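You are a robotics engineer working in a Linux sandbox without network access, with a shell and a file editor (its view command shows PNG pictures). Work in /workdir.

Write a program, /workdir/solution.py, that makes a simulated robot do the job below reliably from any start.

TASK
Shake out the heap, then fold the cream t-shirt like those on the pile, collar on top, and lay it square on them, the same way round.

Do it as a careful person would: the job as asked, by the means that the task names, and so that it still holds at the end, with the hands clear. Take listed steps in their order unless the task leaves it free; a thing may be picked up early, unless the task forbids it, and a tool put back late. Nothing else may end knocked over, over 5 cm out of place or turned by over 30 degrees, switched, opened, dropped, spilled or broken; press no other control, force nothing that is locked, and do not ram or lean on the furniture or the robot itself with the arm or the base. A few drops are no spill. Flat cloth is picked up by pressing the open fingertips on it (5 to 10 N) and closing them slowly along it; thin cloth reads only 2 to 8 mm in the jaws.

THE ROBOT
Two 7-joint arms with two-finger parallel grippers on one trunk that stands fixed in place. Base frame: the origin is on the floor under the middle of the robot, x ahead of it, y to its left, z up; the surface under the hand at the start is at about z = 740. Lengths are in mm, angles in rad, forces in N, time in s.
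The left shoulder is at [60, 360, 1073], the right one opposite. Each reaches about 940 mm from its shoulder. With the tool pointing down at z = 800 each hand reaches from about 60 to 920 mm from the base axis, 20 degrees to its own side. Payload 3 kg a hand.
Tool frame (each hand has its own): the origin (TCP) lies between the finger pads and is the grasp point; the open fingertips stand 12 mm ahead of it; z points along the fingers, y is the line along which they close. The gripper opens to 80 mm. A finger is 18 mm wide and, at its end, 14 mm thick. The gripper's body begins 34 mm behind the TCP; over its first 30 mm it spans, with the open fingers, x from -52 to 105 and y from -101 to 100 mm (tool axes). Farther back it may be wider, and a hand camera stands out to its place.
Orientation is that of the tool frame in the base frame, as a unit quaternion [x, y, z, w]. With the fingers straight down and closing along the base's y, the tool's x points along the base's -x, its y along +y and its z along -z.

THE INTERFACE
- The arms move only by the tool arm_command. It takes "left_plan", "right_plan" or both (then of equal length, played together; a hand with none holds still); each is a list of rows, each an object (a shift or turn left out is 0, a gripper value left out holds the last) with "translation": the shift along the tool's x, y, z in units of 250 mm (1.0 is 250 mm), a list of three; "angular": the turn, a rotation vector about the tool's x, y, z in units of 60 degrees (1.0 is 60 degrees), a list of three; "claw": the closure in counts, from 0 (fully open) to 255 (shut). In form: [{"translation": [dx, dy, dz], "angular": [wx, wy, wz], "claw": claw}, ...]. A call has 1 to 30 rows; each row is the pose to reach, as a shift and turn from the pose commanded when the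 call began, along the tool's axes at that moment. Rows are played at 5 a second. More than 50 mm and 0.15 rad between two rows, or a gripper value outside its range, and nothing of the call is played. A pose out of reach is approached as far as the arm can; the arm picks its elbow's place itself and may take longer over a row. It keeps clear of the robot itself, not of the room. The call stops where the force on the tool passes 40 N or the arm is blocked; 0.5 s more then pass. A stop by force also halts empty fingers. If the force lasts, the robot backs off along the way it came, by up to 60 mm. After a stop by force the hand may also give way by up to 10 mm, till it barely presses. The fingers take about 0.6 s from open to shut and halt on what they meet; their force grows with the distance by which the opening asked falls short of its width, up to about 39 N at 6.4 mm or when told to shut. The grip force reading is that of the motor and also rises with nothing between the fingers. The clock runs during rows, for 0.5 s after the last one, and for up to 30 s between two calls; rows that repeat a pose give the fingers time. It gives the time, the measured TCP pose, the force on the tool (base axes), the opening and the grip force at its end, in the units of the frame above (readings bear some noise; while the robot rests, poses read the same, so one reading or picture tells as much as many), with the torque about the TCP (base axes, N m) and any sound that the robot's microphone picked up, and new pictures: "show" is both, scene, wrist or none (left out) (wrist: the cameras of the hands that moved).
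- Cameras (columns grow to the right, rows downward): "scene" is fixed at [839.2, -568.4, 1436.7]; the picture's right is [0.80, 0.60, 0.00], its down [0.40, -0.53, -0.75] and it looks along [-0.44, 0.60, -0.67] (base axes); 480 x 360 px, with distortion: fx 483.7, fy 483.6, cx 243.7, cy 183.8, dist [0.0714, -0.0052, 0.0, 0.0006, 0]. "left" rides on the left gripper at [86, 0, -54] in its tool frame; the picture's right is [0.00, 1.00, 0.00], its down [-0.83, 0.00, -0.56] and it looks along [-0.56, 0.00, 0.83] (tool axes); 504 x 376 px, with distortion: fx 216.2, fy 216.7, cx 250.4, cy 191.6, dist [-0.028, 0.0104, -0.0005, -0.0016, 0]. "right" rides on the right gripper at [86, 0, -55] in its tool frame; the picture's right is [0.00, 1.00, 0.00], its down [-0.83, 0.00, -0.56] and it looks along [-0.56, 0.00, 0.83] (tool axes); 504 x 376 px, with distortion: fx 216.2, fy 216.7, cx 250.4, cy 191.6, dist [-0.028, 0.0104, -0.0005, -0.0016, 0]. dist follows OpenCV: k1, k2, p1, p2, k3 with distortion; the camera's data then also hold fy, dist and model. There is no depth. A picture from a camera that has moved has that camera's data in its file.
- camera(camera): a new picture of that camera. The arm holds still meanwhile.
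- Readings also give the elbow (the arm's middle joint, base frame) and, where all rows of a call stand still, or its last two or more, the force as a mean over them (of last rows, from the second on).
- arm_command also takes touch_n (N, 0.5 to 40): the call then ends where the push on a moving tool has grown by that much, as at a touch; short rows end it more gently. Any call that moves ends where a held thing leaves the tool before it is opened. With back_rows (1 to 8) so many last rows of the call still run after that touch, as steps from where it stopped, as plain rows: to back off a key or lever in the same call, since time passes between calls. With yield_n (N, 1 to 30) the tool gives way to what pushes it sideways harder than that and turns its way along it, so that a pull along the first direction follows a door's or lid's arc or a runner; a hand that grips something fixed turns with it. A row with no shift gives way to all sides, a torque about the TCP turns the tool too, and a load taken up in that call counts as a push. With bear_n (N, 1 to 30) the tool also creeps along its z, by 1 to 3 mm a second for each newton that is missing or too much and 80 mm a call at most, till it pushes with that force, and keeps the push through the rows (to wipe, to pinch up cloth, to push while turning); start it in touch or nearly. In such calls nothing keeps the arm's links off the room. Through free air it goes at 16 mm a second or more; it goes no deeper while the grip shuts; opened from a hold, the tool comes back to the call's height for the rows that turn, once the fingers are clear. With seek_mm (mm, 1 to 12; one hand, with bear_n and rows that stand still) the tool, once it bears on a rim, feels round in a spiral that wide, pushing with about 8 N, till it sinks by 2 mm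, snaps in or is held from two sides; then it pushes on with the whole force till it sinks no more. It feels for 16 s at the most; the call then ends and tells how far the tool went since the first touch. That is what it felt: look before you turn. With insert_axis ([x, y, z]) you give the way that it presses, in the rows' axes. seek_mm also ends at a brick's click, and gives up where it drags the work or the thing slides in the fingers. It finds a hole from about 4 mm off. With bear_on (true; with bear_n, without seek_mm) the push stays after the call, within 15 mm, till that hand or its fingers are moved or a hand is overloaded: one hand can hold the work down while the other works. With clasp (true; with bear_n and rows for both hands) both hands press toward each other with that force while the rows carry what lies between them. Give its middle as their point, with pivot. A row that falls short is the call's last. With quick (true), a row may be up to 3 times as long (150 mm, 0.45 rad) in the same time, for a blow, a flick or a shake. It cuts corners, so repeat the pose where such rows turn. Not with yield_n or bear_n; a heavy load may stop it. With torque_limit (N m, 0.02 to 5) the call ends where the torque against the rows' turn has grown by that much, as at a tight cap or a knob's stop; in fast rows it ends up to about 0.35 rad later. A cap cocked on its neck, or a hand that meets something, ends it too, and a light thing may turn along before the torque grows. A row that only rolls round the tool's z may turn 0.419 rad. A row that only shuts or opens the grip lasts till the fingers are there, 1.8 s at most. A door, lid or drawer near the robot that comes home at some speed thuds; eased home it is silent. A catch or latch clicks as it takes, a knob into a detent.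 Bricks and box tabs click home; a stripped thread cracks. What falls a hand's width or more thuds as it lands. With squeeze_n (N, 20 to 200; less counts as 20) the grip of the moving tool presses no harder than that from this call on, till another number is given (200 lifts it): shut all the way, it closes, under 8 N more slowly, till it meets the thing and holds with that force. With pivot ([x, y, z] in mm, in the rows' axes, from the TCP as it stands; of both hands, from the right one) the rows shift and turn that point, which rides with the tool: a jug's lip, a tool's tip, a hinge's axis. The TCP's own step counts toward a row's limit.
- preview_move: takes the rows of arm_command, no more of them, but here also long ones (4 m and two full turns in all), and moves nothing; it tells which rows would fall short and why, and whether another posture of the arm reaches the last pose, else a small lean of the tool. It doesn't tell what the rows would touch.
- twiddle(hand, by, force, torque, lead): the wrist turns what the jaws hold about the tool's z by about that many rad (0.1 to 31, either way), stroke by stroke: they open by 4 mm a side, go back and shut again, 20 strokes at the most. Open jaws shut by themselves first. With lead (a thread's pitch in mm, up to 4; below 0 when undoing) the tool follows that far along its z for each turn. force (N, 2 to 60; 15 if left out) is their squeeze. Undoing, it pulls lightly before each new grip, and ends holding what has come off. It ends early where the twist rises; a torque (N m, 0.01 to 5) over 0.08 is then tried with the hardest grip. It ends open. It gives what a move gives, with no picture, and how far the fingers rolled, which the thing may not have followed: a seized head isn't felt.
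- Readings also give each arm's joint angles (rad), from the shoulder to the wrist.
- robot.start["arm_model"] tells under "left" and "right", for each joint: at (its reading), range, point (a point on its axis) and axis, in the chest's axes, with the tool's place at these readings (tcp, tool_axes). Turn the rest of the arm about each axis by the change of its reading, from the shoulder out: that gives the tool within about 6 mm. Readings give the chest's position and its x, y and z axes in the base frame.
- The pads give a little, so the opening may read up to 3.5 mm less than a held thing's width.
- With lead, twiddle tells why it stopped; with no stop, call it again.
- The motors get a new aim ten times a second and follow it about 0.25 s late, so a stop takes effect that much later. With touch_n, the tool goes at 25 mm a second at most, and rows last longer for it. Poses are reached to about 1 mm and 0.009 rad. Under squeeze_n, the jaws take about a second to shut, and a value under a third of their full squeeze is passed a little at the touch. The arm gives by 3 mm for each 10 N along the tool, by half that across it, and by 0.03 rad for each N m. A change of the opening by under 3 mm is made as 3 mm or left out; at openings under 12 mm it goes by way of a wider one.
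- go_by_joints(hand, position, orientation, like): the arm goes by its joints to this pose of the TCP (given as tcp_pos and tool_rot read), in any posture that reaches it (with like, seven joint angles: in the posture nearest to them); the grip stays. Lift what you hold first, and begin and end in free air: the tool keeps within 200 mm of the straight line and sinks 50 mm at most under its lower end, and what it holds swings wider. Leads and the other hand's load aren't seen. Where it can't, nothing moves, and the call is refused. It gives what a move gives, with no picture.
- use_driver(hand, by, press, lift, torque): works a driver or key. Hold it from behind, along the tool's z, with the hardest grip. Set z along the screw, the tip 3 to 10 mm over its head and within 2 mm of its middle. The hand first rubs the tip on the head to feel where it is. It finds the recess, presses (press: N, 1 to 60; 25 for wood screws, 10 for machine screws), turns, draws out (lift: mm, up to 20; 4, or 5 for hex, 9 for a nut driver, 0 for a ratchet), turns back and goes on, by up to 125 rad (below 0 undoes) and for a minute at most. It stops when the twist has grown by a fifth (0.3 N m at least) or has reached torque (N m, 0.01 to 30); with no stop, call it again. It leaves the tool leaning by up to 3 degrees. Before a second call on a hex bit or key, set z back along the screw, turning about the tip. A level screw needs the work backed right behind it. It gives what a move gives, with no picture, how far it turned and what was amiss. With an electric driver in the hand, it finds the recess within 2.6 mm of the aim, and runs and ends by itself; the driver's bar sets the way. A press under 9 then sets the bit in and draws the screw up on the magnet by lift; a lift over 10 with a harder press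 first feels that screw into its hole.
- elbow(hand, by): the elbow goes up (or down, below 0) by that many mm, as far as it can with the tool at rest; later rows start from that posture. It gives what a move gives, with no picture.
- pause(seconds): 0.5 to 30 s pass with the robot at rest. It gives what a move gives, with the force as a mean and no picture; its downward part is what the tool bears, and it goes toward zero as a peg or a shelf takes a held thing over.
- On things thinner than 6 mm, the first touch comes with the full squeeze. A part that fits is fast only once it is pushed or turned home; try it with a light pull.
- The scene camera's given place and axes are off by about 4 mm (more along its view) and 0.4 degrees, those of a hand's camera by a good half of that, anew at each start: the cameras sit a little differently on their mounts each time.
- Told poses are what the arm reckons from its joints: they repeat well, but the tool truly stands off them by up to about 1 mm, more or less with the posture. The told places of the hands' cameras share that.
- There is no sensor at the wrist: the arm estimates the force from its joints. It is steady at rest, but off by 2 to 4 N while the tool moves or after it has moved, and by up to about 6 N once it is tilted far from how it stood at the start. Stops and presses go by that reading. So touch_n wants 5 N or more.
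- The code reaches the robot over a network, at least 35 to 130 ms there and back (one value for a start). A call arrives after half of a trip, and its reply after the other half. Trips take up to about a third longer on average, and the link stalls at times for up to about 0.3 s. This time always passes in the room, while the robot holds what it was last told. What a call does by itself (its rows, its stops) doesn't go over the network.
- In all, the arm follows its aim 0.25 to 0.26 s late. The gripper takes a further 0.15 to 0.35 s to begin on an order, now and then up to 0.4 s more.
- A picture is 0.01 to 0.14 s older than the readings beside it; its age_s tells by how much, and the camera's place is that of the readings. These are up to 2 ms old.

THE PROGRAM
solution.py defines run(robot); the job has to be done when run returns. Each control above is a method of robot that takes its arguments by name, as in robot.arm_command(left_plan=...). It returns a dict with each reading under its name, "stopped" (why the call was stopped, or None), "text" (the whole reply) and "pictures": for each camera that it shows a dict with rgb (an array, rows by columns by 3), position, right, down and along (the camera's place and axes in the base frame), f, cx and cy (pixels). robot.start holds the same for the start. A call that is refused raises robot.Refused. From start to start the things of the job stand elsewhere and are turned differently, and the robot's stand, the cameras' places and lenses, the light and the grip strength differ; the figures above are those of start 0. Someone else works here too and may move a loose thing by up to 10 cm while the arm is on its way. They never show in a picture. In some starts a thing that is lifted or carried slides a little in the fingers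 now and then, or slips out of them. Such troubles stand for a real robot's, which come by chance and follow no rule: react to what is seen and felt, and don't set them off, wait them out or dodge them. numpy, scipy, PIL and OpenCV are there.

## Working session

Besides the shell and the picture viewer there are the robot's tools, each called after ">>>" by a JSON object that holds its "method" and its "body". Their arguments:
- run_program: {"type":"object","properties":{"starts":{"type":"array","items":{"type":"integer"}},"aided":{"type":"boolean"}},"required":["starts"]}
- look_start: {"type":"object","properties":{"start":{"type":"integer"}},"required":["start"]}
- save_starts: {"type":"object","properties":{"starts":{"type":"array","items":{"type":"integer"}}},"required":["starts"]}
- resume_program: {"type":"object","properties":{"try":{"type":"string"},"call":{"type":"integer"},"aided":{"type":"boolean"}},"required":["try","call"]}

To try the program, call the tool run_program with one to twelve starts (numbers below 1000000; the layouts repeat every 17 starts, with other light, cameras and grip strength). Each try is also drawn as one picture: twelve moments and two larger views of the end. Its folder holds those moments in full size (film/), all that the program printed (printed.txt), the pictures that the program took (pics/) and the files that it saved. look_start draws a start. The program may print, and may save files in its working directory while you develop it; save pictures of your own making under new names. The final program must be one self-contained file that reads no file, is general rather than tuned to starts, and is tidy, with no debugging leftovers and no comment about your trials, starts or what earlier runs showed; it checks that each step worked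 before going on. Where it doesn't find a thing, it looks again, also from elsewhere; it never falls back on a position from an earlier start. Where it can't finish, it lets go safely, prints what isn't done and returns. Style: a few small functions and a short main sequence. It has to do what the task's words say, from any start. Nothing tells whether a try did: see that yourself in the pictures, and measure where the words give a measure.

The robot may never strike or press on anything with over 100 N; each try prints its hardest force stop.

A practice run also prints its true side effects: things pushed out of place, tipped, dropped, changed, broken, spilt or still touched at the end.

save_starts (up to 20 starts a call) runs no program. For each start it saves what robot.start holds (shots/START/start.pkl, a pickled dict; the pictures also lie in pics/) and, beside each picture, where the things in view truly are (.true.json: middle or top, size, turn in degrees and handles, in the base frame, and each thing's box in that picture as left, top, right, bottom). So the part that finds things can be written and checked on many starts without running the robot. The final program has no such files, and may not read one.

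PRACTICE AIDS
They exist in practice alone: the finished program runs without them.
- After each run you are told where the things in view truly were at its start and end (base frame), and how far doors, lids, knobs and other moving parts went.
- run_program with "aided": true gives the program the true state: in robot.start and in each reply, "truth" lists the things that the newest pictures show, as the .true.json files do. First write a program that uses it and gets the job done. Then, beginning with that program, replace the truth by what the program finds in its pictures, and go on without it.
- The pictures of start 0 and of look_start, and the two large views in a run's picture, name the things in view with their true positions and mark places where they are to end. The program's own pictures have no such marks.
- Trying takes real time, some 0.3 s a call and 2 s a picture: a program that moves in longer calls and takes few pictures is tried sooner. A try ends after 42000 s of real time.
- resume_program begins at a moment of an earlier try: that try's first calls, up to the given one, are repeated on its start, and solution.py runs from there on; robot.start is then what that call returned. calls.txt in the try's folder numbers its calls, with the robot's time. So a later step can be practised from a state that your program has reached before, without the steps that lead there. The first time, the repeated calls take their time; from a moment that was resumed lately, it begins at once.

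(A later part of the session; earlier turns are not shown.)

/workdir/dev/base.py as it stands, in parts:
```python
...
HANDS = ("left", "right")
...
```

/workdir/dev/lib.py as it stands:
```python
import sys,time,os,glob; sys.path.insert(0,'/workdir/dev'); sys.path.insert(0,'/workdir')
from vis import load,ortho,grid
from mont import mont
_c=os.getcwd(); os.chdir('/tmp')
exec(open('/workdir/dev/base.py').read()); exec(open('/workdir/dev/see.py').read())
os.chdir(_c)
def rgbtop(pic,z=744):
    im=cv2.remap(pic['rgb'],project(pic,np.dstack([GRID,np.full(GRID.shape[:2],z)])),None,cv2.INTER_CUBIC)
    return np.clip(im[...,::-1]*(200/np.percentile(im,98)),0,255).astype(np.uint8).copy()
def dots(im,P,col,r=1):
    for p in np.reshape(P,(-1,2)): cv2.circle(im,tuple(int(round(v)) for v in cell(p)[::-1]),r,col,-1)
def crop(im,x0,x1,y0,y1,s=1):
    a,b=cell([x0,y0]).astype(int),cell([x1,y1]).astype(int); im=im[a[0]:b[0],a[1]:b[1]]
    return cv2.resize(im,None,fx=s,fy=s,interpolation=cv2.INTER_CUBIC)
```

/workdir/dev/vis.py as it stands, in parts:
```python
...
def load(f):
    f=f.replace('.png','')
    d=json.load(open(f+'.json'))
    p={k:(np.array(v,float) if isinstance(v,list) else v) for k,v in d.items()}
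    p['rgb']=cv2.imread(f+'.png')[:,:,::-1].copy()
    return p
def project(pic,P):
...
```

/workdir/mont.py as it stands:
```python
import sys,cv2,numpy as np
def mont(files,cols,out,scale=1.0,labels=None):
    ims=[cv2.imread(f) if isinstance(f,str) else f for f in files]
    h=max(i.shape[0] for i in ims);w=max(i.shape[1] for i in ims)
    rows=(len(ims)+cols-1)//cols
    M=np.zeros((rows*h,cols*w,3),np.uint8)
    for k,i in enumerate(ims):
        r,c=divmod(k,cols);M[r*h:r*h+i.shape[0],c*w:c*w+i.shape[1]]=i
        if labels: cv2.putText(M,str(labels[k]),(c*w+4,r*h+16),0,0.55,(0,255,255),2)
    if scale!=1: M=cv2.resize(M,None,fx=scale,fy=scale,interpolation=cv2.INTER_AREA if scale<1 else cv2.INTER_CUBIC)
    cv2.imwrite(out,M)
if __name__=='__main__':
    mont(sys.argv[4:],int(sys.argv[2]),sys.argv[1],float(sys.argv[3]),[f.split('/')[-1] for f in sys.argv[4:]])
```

```bash
cd /workdir; for s in 14 31 48 65 116 133 150; do echo $s; grep TRUTH runs/017_start$s/log.txt | tail -4 | cut -c1-140; done; python3 - <<'E'
exec(open('/workdir/dev/lib.py').read())
ims=[];lab=[]
for n in (31,48,116,133,150,65):
    for h in HANDS:
        f=sorted(glob.glob(f'/workdir/runs/017_start{n}/pics/*_{h}.png'))[-1]
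        im=cv2.imread(f)[110:290,150:360]
        im=np.clip(im*(220/np.percentile(im,99)),0,255).astype(np.uint8)
        ims.append(cv2.resize(im,None,fx=1.8,fy=1.8,interpolation=cv2.INTER_CUBIC)); lab.append(f'{n} {h}')
mont(ims,4,'/tmp/a.png',1,lab)
ims=[];lab=[]
for n in range(17):
    im=cv2.imread(f'/workdir/shots/{n}/pics/000_right.png'); im=np.clip(im*(220/np.percentile(im,99)),0,255).astype(np.uint8)
    p=load(f'/workdir/shots/{n}/pics/000_right.png')
    ims.append(cv2.resize(im,None,fx=.6,fy=.6,interpolation=cv2.INTER_AREA)); lab.append(f'{n} y={p["position"][1]:.0f}')
mont(ims,5,'/tmp/b.png',1,lab)
E
```

```text
14
TRUTH [381, 205, 742] [292, 95, 751] [612, 9, 747] [620, -11, 741] [705, -63, 744] 0.58 772.0
TRUTH [618, -185, 816] [666, -373, 829] [694, -369, 888] [659, -205, 860] [678, -310, 827] 0.12 1063.0
TRUTH [612, -183, 748] [645, -409, 796] [604, -411, 801] [566, -189, 748] [650, -316, 794] 0.36 812.0
TRUTH [612, -183, 748] [645, -409, 796] [604, -411, 801] [566, -189, 748] [650, -316, 794] 0.36 812.0
31
TRUTH [318, 182, 742] [336, 61, 742] [618, -14, 745] [600, -62, 741] [702, -70, 742] 0.5 777.0
TRUTH [664, -232, 830] [682, -412, 827] [695, -333, 887] [671, -313, 892] [696, -275, 839] 0.11 1075.0
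TRUTH [620, -231, 788] [657, -421, 757] [594, -365, 801] [577, -332, 786] [633, -288, 786] 0.31 824.0
TRUTH [620, -231, 788] [657, -421, 757] [594, -365, 801] [577, -332, 786] [633, -288, 786] 0.31 824.0
48
TRUTH [306, 185, 742] [274, 126, 752] [641, 35, 747] [578, -72, 741] [698, -70, 742] 0.52 766.0
TRUTH [664, -262, 832] [676, -376, 816] [697, -309, 880] [685, -320, 887] [700, -287, 831] 0.1 1070.0
TRUTH [627, -270, 791] [657, -399, 803] [602, -333, 796] [591, -345, 793] [646, -300, 785] 0.29 832.0
TRUTH [627, -270, 791] [657, -399, 803] [602, -333, 796] [591, -345, 793] [646, -300, 785] 0.29 832.0
65
TRUTH [352, 226, 749] [280, 106, 742] [620, -10, 746] [636, -22, 741] [668, -44, 755] 0.55 775.0
TRUTH [642, -259, 884] [669, -379, 865] [687, -313, 881] [662, -288, 865] [685, -305, 799] 0.11 1076.0
TRUTH [570, -265, 795] [609, -414, 792] [592, -327, 786] [597, -292, 782] [672, -297, 777] 0.34 825.0
TRUTH [570, -265, 795] [609, -414, 792] [592, -327, 786] [597, -292, 782] [672, -297, 777] 0.34 825.0
116
TRUTH [355, 233, 747] [255, 107, 742] [637, -5, 755] [645, -6, 741] [714, -44, 742] 0.61 774.0
TRUTH [662, -226, 824] [657, -399, 817] [693, -351, 899] [660, -274, 887] [689, -297, 836] 0.1 1069.0
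TRUTH [621, -212, 789] [644, -414, 783] [585, -374, 788] [579, -286, 788] [639, -302, 787] 0.32 814.0
TRUTH [621, -212, 789] [644, -414, 783] [585, -374, 788] [579, -286, 788] [639, -302, 787] 0.32 814.0
133
TRUTH [358, 240, 742] [325, 189, 741] [673, -6, 754] [609, -30, 741] [709, -71, 742] 0.52 764.0
TRUTH [652, -251, 824] [683, -383, 819] [687, -303, 877] [659, -300, 895] [692, -276, 840] 0.1 1073.0
TRUTH [628, -249, 788] [647, -399, 792] [600, -329, 793] [580, -316, 786] [635, -296, 788] 0.28 819.0
TRUTH [628, -249, 788] [647, -399, 792] [600, -329, 793] [580, -316, 786] [635, -296, 788] 0.28 819.0
150
TRUTH [329, 203, 742] [271, 98, 749] [629, -7, 754] [634, 4, 741] [715, -55, 742] 0.6 767.0
TRUTH [634, -256, 836] [679, -397, 821] [687, -360, 884] [664, -276, 888] [695, -314, 824] 0.12 1065.0
TRUTH [607, -257, 790] [636, -425, 794] [580, -388, 806] [562, -291, 792] [643, -316, 783] 0.32 819.0
TRUTH [607, -257, 790] [636, -425, 794] [580, -388, 806] [562, -291, 792] [643, -316, 783] 0.32 819.0
```

View /tmp/a.png

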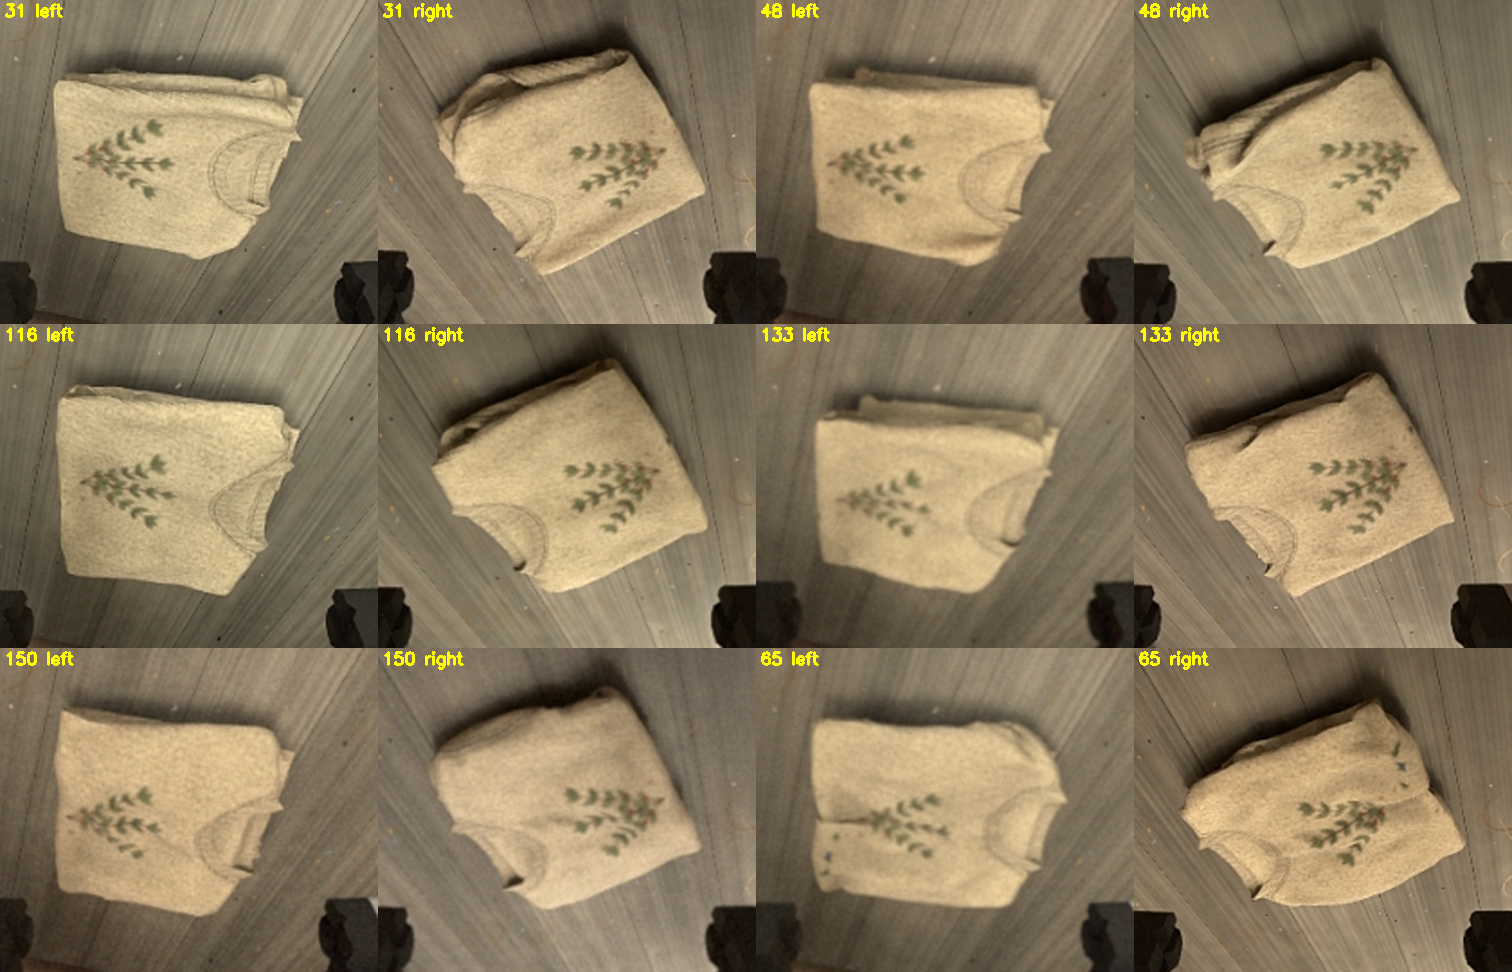

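View /tmp/b.png

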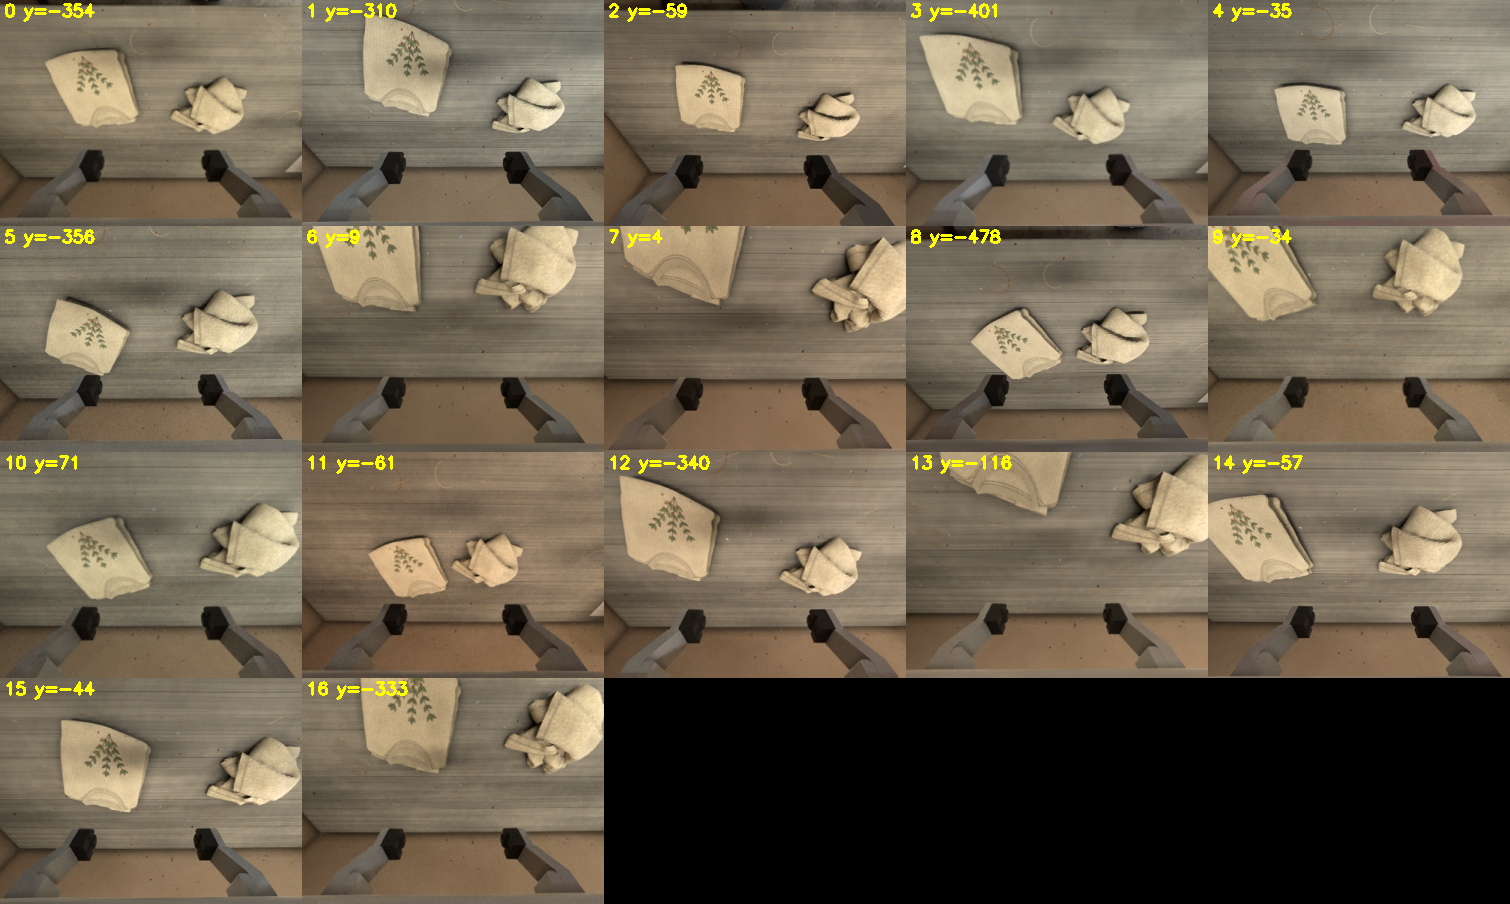

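```bash
cd /workdir; cat dev/vis.py | head -60; python3 - <<'E'
exec(open('/workdir/dev/lib.py').read())
G=np.stack(np.meshgrid(np.arange(150,1150,5.),np.arange(-1300,900,5.),indexing='ij'),-1)
ims=[];lab=[]
for n in range(17):
    tot=0;wt=1e-9
    for h in HANDS:
        p=load(f'/workdir/shots/{n}/pics/000_{h}.png')
        uv=project(p,np.dstack([G,np.full(G.shape[:2],741)]))
        im=cv2.remap(p['rgb'],uv,None,cv2.INTER_CUBIC).astype(float); im*=150/np.median(p['rgb'][:200])/1.5
        w=((uv>1).all(-1)&(uv<[502,374]).all(-1))/(1+(np.linalg.norm(G-p['position'][:2],axis=-1)/300)**8)
        tot=tot+im*w[...,None]; wt=wt+w
    im=np.clip(tot/wt[...,None],0,255).astype(np.uint8)[...,::-1].copy()
    for y in range(-1200,900,200):
        cv2.line(im,((y+1300)//5,0),((y+1300)//5,200),(255,255,0),1) if y%400==0 else None
        cv2.putText(im,str(y//100),((y+1300)//5-8,195),0,.35,(0,255,255),1)
    ims.append(im); lab.append(str(n))
mont(ims,3,'/tmp/a.png',1,lab)
E
```

```text
import json,glob,os,numpy as np,cv2
def load(f):
    f=f.replace('.png','')
    d=json.load(open(f+'.json'))
    p={k:(np.array(v,float) if isinstance(v,list) else v) for k,v in d.items()}
    p['rgb']=cv2.imread(f+'.png')[:,:,::-1].copy()
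    return p
def project(pic,P):
    d=np.asarray(P,float)-pic['position']
    z=d@pic['along']; ok=z>20; z=np.where(ok,z,1)
    x=d@pic['right']/z; y=d@pic['down']/z
    k1,k2,p1,p2,k3=pic['dist']; r=x*x+y*y
    ok&=r<3
    s=1+k1*r+k2*r*r+k3*r**3
    u=pic['f']*(x*s+2*p1*x*y+p2*(r+2*x*x))+pic['cx']
    v=pic['fy']*(y*s+p1*(r+2*y*y)+2*p2*x*y)+pic['cy']
    return np.where(ok[...,None],np.stack([u,v],-1),-1000)
def ortho(pic,x0,x1,y0,y1,z=742,res=1.0):
    X,Y=np.meshgrid(np.arange(x0,x1,res),np.arange(y0,y1,res),indexing='ij')
    uv=project(pic,np.stack([X,Y,np.full_like(X,z,dtype=float)],-1)).astype(np.float32)
    return cv2.remap(pic['rgb'],uv[...,0],uv[...,1],cv2.INTER_CUBIC)
def grid(im,x0,y0,res,step=100):
    im=im.copy()
    for x in range(int(np.ceil(x0/step))*step,int(x0+im.shape[0]*res),step):
        r=int((x-x0)/res); cv2.line(im,(0,r),(12,r),(255,255,0),1); cv2.putText(im,str(x),(14,r+4),0,0.4,(255,255,0),1)
        for y in range(int(np.ceil(y0/step))*step,int(y0+im.shape[1]*res),step):
            cv2.drawMarker(im,(int((y-y0)/res),r),(0,200,255),0,5,1)
    for y in range(int(np.ceil(y0/step))*step,int(y0+im.shape[1]*res),step):
        c=int((y-y0)/res); cv2.putText(im,str(y),(c-14,12),0,0.4,(255,255,0),1)
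    return im
def save(f,rgb): cv2.imwrite(f,np.ascontiguousarray(rgb[:,:,::-1]))
```

View /tmp/a.png

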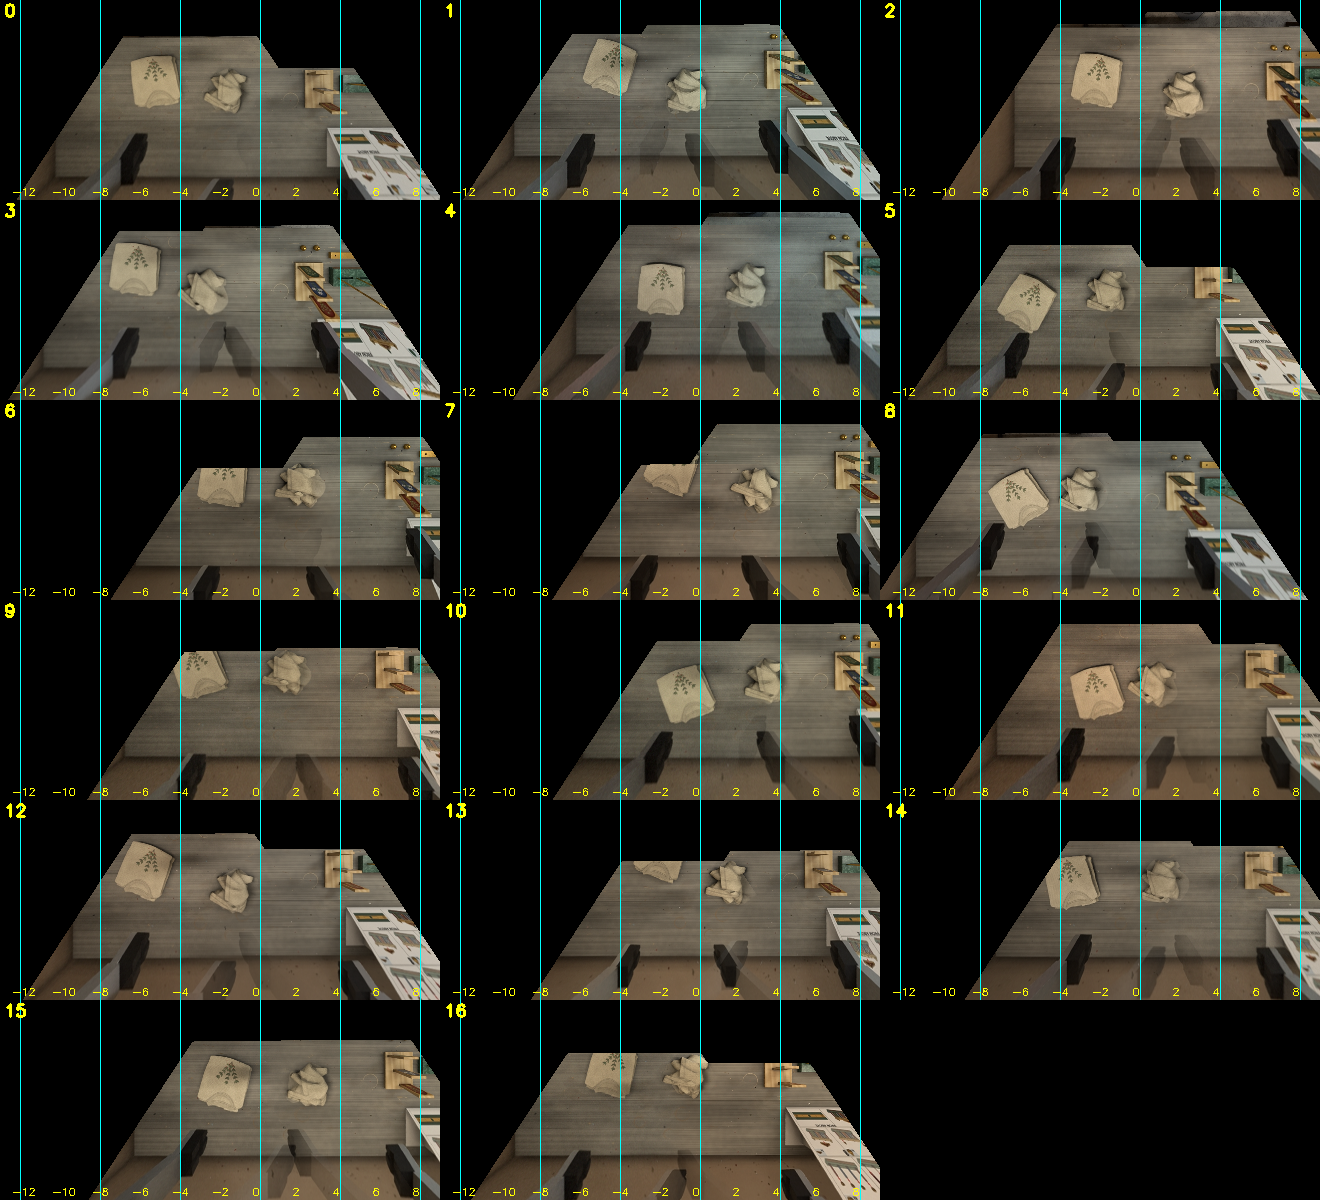

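```bash
cd /workdir; for d in runs/015_* runs/017_*; do echo -n "$d "; grep -A3 "== air" $d/log.txt | grep TRUTH | head -1; done; python3 - <<'E'
exec(open('/workdir/dev/lib.py').read())
import re
ims=[];lab=[]
for d in sorted(glob.glob('/workdir/runs/017_*')):
    f=sorted(glob.glob(d+'/pics/*_right.png'))[1]
    im=cv2.imread(f); im=np.clip(im*(220/np.percentile(im,99)),0,255).astype(np.uint8)
    ims.append(cv2.resize(im,None,fx=.75,fy=.75,interpolation=cv2.INTER_AREA)); lab.append(d[-8:])
mont(ims,4,'/tmp/a.png',1,lab)
for d in sorted(glob.glob('/workdir/runs/017_*')):
    t=open(d+'/text.txt').read()
    E=[(float(c),eval(e),eval(p)) for c,p,e in re.findall(r'clock: ([\d.]+).*?right_tcp_pos: (\[.*?\]).*?right_elbow: (\[.*?\])',t,re.S)]
    print(d[-8:],[(c,int(e[1]),np.round(p).astype(int).tolist()) for c,e,p in E if e[1]<-440][:6])
E
```

```text
runs/015_start116 TRUTH [482, 61, 1181] [529, 78, 1018] [485, 10, 1052] [469, 79, 1507] [422, 46, 1292] 0.11 1539.0
runs/015_start133 TRUTH [466, 70, 1188] [554, 72, 1026] [509, 8, 1059] [478, 76, 1503] [432, 21, 1305] 0.11 1541.0
runs/015_start14 TRUTH [461, 32, 1183] [546, 77, 1021] [486, -5, 1057] [469, 86, 1509] [427, 72, 1295] 0.1 1540.0
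runs/015_start150 TRUTH [484, 81, 1188] [538, 64, 1025] [476, 58, 1061] [477, 78, 1502] [445, -22, 1317] 0.11 1541.0
runs/015_start167 TRUTH [491, 57, 1188] [536, 68, 1026] [489, -12, 1064] [478, 76, 1507] [429, 59, 1313] 0.11 1541.0
runs/015_start184 TRUTH [475, 85, 1174] [543, 66, 1012] [487, 11, 1046] [466, 85, 1510] [420, 25, 1289] 0.12 1539.0
runs/015_start201 TRUTH [509, 41, 1186] [527, 80, 1023] [460, -14, 1058] [472, 78, 1510] [427, 56, 1308] 0.11 1542.0
runs/015_start31 TRUTH [481, 35, 1198] [524, 95, 1033] [495, -10, 1066] [473, 81, 1506] [424, 61, 1314] 0.1 1545.0
runs/015_start48 TRUTH [457, 36, 1173] [544, 57, 1007] [471, 10, 1044] [466, 84, 1513] [426, 69, 1284] 0.11 1537.0
runs/015_start65 TRUTH [457, 22, 1192] [547, 68, 1025] [483, 31, 1055] [474, 82, 1505] [432, 20, 1295] 0.1 1541.0
runs/015_start82 TRUTH [484, 4, 1190] [528, 83, 1024] [499, 16, 1057] [478, 76, 1504] [430, 32, 1303] 0.1 1542.0
runs/015_start99 TRUTH [499, 43, 1188] [530, 82, 1027] [456, -5, 1065] [475, 78, 1508] [432, 81, 1322] 0.11 1543.0
runs/017_start116 TRUTH [482, 61, 1181] [529, 78, 1018] [485, 10, 1052] [469, 79, 1507] [422, 46, 1292] 0.11 1539.0
runs/017_start133 TRUTH [508, 44, 1191] [529, 90, 1030] [461, -5, 1065] [478, 74, 1504] [425, 57, 1321] 0.11 1544.0
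runs/017_start14 TRUTH [482, 21, 1186] [539, 77, 1023] [493, 3, 1059] [473, 82, 1506] [429, 53, 1298] 0.11 1540.0
runs/017_start150 TRUTH [495, 68, 1174] [539, 36, 1010] [465, 31, 1052] [472, 81, 1512] [433, 82, 1294] 0.1 1540.0
runs/017_start21 TRUTH [453, 26, 1169] [541, 70, 1002] [487, 14, 1032] [473, 59, 1516] [425, 57, 1279] 0.11 1542.0
runs/017_start31 TRUTH [497, 56, 1196] [505, 104, 1033] [468, -13, 1066] [472, 81, 1506] [432, 78, 1316] 0.1 1545.0
runs/017_start38 TRUTH [455, 38, 1172] [551, 39, 1007] [475, 6, 1041] [472, 60, 1516] [430, 54, 1287] 0.11 1543.0
runs/017_start4 TRUTH [556, 185, 756] [535, 214, 741] [570, 281, 741] [597, 118, 752] [633, 243, 742] 0.17 819.0
runs/017_start48 TRUTH [442, 27, 1187] [549, 52, 1018] [485, 24, 1050] [472, 80, 1509] [431, 30, 1290] 0.1 1541.0
runs/017_start65 TRUTH [455, 8, 1197] [532, 78, 1028] [482, 61, 1065] [477, 75, 1505] [457, -35, 1320] 0.11 1543.0
runs/017_start82 TRUTH [477, 61, 1193] [532, 84, 1029] [493, 70, 1066] [473, 81, 1503] [438, -13, 1317] 0.11 1543.0
runs/017_start99 TRUTH [502, 41, 1189] [528, 83, 1028] [459, -3, 1065] [475, 78, 1508] [431, 80, 1322] 0.11 1543.0
start116 [(4.0, -528, [400, -330, 1100]), (4.8, -528, [400, -330, 1100]), (7.5, -528, [400, -330, 1100]), (13.7, -584, [361, -240, 1029]), (15.7, -584, [361, -240, 1029]), (19.6, -498, [528, 86, 1038])]
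start133 [(4.3, -567, [400, -330, 1100]), (5.0, -567, [400, -330, 1100]), (10.6, -567, [400, -330, 1100]), (16.7, -623, [360, -240, 1030]), (18.6, -623, [360, -240, 1030]), (21.6, -491, [530, 98, 1048])]
_start14 [(3.7, -514, [400, -330, 1100]), (5.5, -514, [399, -330, 1100]), (8.1, -514, [399, -330, 1100]), (14.3, -571, [361, -240, 1030]), (16.1, -571, [360, -240, 1030]), (19.1, -488, [540, 85, 1043])]
start150 [(4.4, -466, [400, -330, 1100]), (5.4, -466, [400, -330, 1100]), (11.1, -466, [400, -330, 1100]), (17.3, -500, [360, -240, 1030]), (19.3, -500, [360, -240, 1030]), (48.7, -443, [237, 30, 1227])]
_start21 [(17.0, -442, [361, -240, 1030]), (18.8, -442, [360, -240, 1030])]
_start31 []
_start38 [(4.1, -458, [399, -330, 1100]), (4.9, -458, [399, -330, 1100]), (7.2, -458, [399, -330, 1100]), (13.6, -493, [360, -240, 1030]), (15.5, -493, [360, -240, 1030])]
7_start4 [(4.0, -522, [401, -278, 1093]), (5.3, -522, [401, -278, 1093]), (10.9, -522, [401, -278, 1093]), (12.9, -523, [395, -272, 1081]), (13.8, -523, [395, -271, 1081])]
_start48 [(3.8, -473, [400, -330, 1100]), (4.7, -473, [400, -330, 1100]), (7.4, -473, [400, -330, 1100]), (13.9, -512, [359, -240, 1030]), (15.8, -512, [359, -240, 1030]), (19.2, -446, [548, 61, 1039])]
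_start65 [(43.5, -444, [245, 35, 1228]), (44.6, -444, [241, 36, 1230])]
_start82 [(4.3, -451, [400, -330, 1100]), (5.2, -451, [400, -330, 1100]), (8.7, -451, [400, -330, 1100]), (14.8, -479, [360, -240, 1030]), (16.7, -479, [360, -240, 1030]), (45.3, -444, [257, 59, 1227])]
_start99 [(4.3, -452, [400, -330, 1100]), (5.2, -452, [400, -330, 1100]), (7.1, -452, [400, -330, 1100]), (13.3, -480, [360, -240, 1030]), (15.1, -480, [360, -240, 1030]), (49.5, -455, [250, 47, 1229])]
```

View /tmp/a.png

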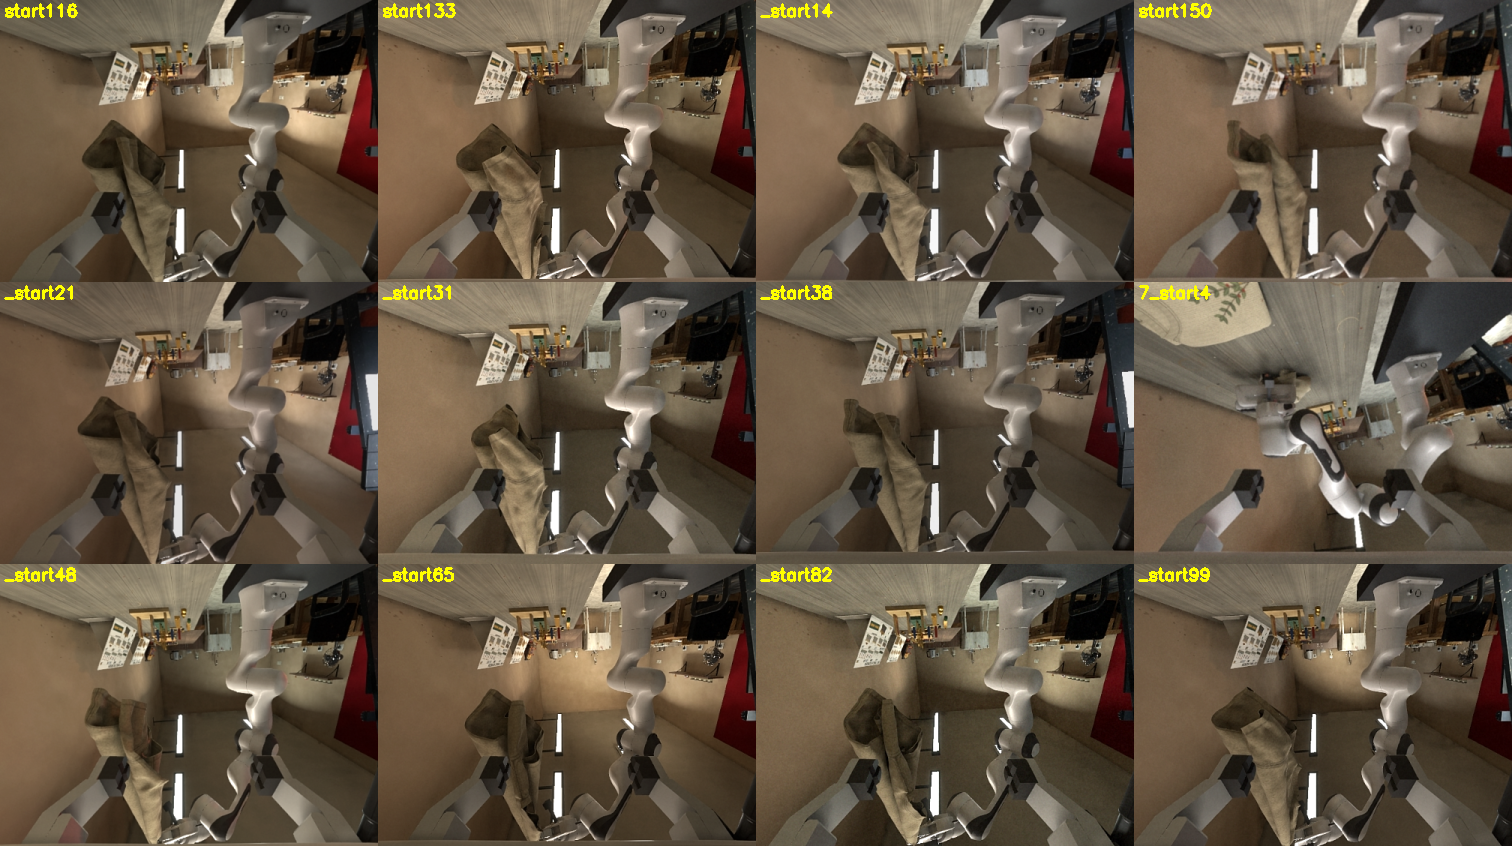

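```bash
cd /workdir; cat dev/e5.py; ls runs | grep 009; for d in runs/009_*; do echo $d; cut -c1-170 $d/log.txt | head -24; done | head -120; for s in 14 31 48 65 116 133 150; do echo -n "$s "; grep -A6 "== last" runs/017_start$s/log.txt | grep -o "w[0-9.]* g[0-9.]*" | sed -n 3,6p | tr '\n' ' '; echo; done
```

```text
def U(d): d=np.array(d,float)[:2]; return d/np.linalg.norm(d)
def P3(p,z): return vec(p[0],p[1],z)
def piles(A,cam):
    A.see(cam)
    P=sorted([t for t in A.truth if 'folded' in t['name']],key=lambda t:-t['centre'][2])
    log('PILE',[(np.round(t['centre']).tolist(),t['yaw']) for t in P]); return P[0]
def push(A,c,d,half,dist,lean,yaw):
    a=heading(d); t=tool(yaw,lean,a); p=c-d*(half+35)
    A.go(right=[(P3(p-d*30,950),t,0),(P3(p,775),None)],soft=True)
    A.go(right=(P3(p,757),None),step=10)
    A.go(right=(P3(p+d*(dist+25),757),None),step=14,soft=True)
    A.go(right=[(P3(p+d*(dist-10),775),None),(P3(p+d*(dist-30),950),None)])
def run(robot):
    log('wall',time.time())
    A=Arms(robot)
    A.go(right=([480,-330,1100],tool(0),0),left=([450,400,1100],tool(0),0))
    t=piles(A,'right'); c=np.array(t['centre'][:2]); a=t['yaw']+90; d=way(a+90)
    push(A,c,d,108,170,40,a-90)
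    A.go(right=([480,-250,1100],tool(0),0))
    t=piles(A,'right'); c1=np.array(t['centre'][:2]); a=t['yaw']+90; d=-way(a+90)
    push(A,c1,d,108,(c-c1)@d,40,a+90)
    A.go(right=([480,-330,1100],tool(0),0))
    t=piles(A,'right')
    log('wall',time.time())
009_start14
009_start31
runs/009_start14
wall 1798512277.0489004
[1.8 r6] l [450, 400, 1099] w79.9 g0.2 f[-0.6, 1.8, 3.0] r [479, -330, 1100] w79.9 g0.0 f[-0.3, 1.5, 1.5] 
pic right
PILE [([544.0, -327.0, 771.0], -78.0), ([555.0, -315.0, 750.0], -81.0)]
[6.0 r6] r [573, -468, 776] w79.9 g0.1 f[2.7, -1.7, 1.9] 
[6.9 r2] r [574, -467, 757] w79.9 g0.1 f[1.5, -1.1, 0.5] 
[10.1 r9] r [544, -323, 761] w79.9 g0.1 f[1.0, -0.8, -0.7] stopped in row 14 (right hand): the force on the tool passed its limit at 40 N (the readin
[11.8 r3] r [545, -330, 950] w79.9 g0.0 f[2.1, -0.1, 0.2] 
[14.7 r5] r [480, -251, 1100] w79.9 g0.1 f[-0.9, 0.0, -0.1] 
pic right
PILE [([514.0, -204.0, 771.0], -75.0), ([526.0, -206.0, 750.0], -76.0)]
[19.5 r9] r [477, -66, 774] w79.9 g0.1 f[-1.1, 0.3, 0.3] 
[20.5 r3] r [477, -66, 758] w79.9 g0.0 f[-0.5, 0.0, 0.1] 
[23.6 r12] r [516, -212, 757] w79.9 g0.1 f[-2.7, 3.0, -0.4] 
[25.2 r3] r [502, -159, 950] w79.9 g0.0 f[-0.3, 2.6, -0.5] 
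[28.8 r6] r [480, -330, 1100] w79.9 g0.1 f[1.3, 0.4, 0.2] 
pic right
PILE [([539.0, -318.0, 771.0], -79.0), ([551.0, -319.0, 750.0], -80.0)]
wall 1798512344.2913558
runs/009_start31
wall 1798512279.546813
[1.9 r3] l [450, 400, 1100] w79.9 g0.1 f[-2.1, -0.6, 0.2] r [479, -330, 1100] w79.9 g0.0 f[2.0, 0.0, -1.5] 
pic right
PILE [([544.0, -327.0, 771.0], -78.0), ([555.0, -315.0, 750.0], -81.0)]
[6.1 r6] r [573, -468, 775] w79.9 g0.1 f[1.7, 0.3, 1.1] 
[7.1 r2] r [574, -467, 757] w79.9 g0.1 f[0.7, -0.1, 0.7] 
[9.7 r7] r [552, -361, 760] w79.9 g0.0 f[1.3, -0.4, -1.0] stopped in row 11 (right hand): the force on the tool passed its limit at 40 N (the readin
[11.2 r3] r [544, -330, 950] w79.9 g0.1 f[0.0, 1.2, -1.1] 
[14.2 r7] r [480, -250, 1100] w79.9 g0.1 f[0.9, -0.2, -0.3] 
pic right
PILE [([513.0, -198.0, 771.0], -75.0), ([529.0, -221.0, 750.0], -75.0)]
[19.0 r9] r [476, -59, 776] w79.9 g0.1 f[2.3, -0.2, -0.4] 
[19.9 r6] r [475, -61, 757] w79.9 g0.1 f[2.4, 2.5, 0.7] 
[23.3 r16] r [518, -212, 757] w79.9 g0.1 f[1.7, 3.0, -0.6] 
[24.9 r3] r [502, -159, 950] w79.9 g0.1 f[0.9, 2.0, -0.1] 
[28.4 r8] r [480, -329, 1101] w79.9 g0.1 f[-0.2, 1.2, 0.0] 
pic right
PILE [([537.0, -319.0, 771.0], -81.0), ([552.0, -318.0, 750.0], -80.0)]
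wall 1798512351.7568316
14 w2.9 g11.4 w7.0 g16.1 w2.9 g11.2 w6.0 g11.9 
31 w7.0 g10.8 w6.3 g10.7 w7.0 g9.5 w4.4 g31.1 
48 w6.3 g16.0 w4.4 g39.9 w5.9 g15.8 w4.4 g40.2 
65 w8.1 g16.0 w6.3 g12.7 w6.9 g12.1 w6.0 g10.4 
116 w7.8 g9.0 w7.3 g14.9 w6.4 g5.9 w6.8 g13.7 
133 w6.1 g19.3 w4.4 g39.3 w5.2 g38.6 w4.2 g39.0 
150 w4.9 g5.6 w4.9 g39.9 w3.1 g39.8 w4.5 g40.0 
```

```bash
cd /workdir; ls runs/009_start14 runs/009_start14/film; cat runs/009_start14/calls.txt | cut -c1-300; grep -h "stopped" runs/01[3-7]*/text.txt | sort | uniq -c | cut -c1-400; cat shots/14/pics/000_right.true.json | head -c 2500
```

```text
runs/009_start14:
calls.txt
film
film.png
log.txt
pics
printed.txt
solution.py

runs/009_start14/film:
00_0s.png
01_0s.png
02_6s.png
03_6s.png
04_12s.png
05_12s.png
06_20s.png
07_20s.png
08_25s.png
09_25s.png
10_29s.png
11_29s.png
1 1.8 s arm_command
2 1.8 s camera
3 6.0 s arm_command
4 6.9 s arm_command
5 10.1 s arm_command
6 11.8 s arm_command
7 14.7 s arm_command
8 14.8 s camera
9 19.5 s arm_command
10 20.5 s arm_command
11 23.6 s arm_command
12 25.2 s arm_command
13 28.8 s arm_command
14 28.8 s camera
      1 stopped in row 1 (left hand): the arm was blocked (arm near the other arm); the commanded pose is now the measured one 
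      1 stopped in row 10 (right hand): the force on the tool passed its limit at 155 N (the readings are from after the stop); the commanded pose is now the measured one 
      1 stopped in row 13 (right hand): the arm was blocked; the commanded pose is now the measured one 
      1 stopped in row 3 (left hand): the force on the tool passed its limit at 215 N (the readings are from after the stop); the commanded pose is now the measured one 
      1 stopped in row 3 (right hand): the arm was blocked (forearm on something outside); the commanded pose is now the measured one 
      1 stopped in row 4 (left hand): the arm was blocked (arm near the other arm); the commanded pose is now the measured one 
      1 stopped in row 4 (left hand): the force on the tool passed its limit at 58 N (the readings are from after the stop); the commanded pose is now the measured one 
      1 stopped in row 8 (left hand): the arm was blocked (arm near the other arm); the commanded pose is now the measured one 
{"time_s": 0.0, "things": [{"name": "cream t-shirt", "centre": [547.0, 103.0, 773.0], "corners": [[453.0, 171.0, 749.0], [490.0, 18.0, 776.0], [631.0, 3.0, 752.0], [639.0, 186.0, 742.0]], "top_z": 832.0, "own_corners": [[536.0, 53.0, 775.0], [520.0, 71.0, 741.0], [541.0, 143.0, 741.0], [607.0, -1.0, 751.0]], "lies_open": 0.17, "neck": [608.0, 117.0, 742.0], "box": [284, 89, 423, 206]}, {"name": "small green olive panel", "centre": [424.0, 557.0, 800.0], "size": [54.0, 10.0, 108.0], "yaw": -90.0, "tilt": 0, "foot_top_z": [746.0, 854.0]}, {"name": "small blue lily panel", "centre": [494.0, 585.0, 800.0], "size": [54.0, 10.0, 108.0], "yaw": -90.0, "tilt": 0, "foot_top_z": [746.0, 854.0]}, {"name": "folded cream t-shirt", "centre": [544.0, -327.0, 771.0], "size": [215.0, 244.0, 21.0], "yaw":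 -78.0, "tilt": 0, "foot_top_z": [761.0, 781.0], "box": [-10, 70, 169, 218]}, {"name": "small red jug panel", "centre": [564.0, 613.0, 800.0], "size": [54.0, 10.0, 108.0], "yaw": -90.0, "tilt": 0, "foot_top_z": [746.0, 854.0]}, {"name": "folded cream t-shirt", "centre": [555.0, -315.0, 750.0], "size": [215.0, 244.0, 21.0], "yaw": -81.0, "tilt": 0, "foot_top_z": [738.0, 762.0], "box": [100, 75, 175, 203]}]}
```

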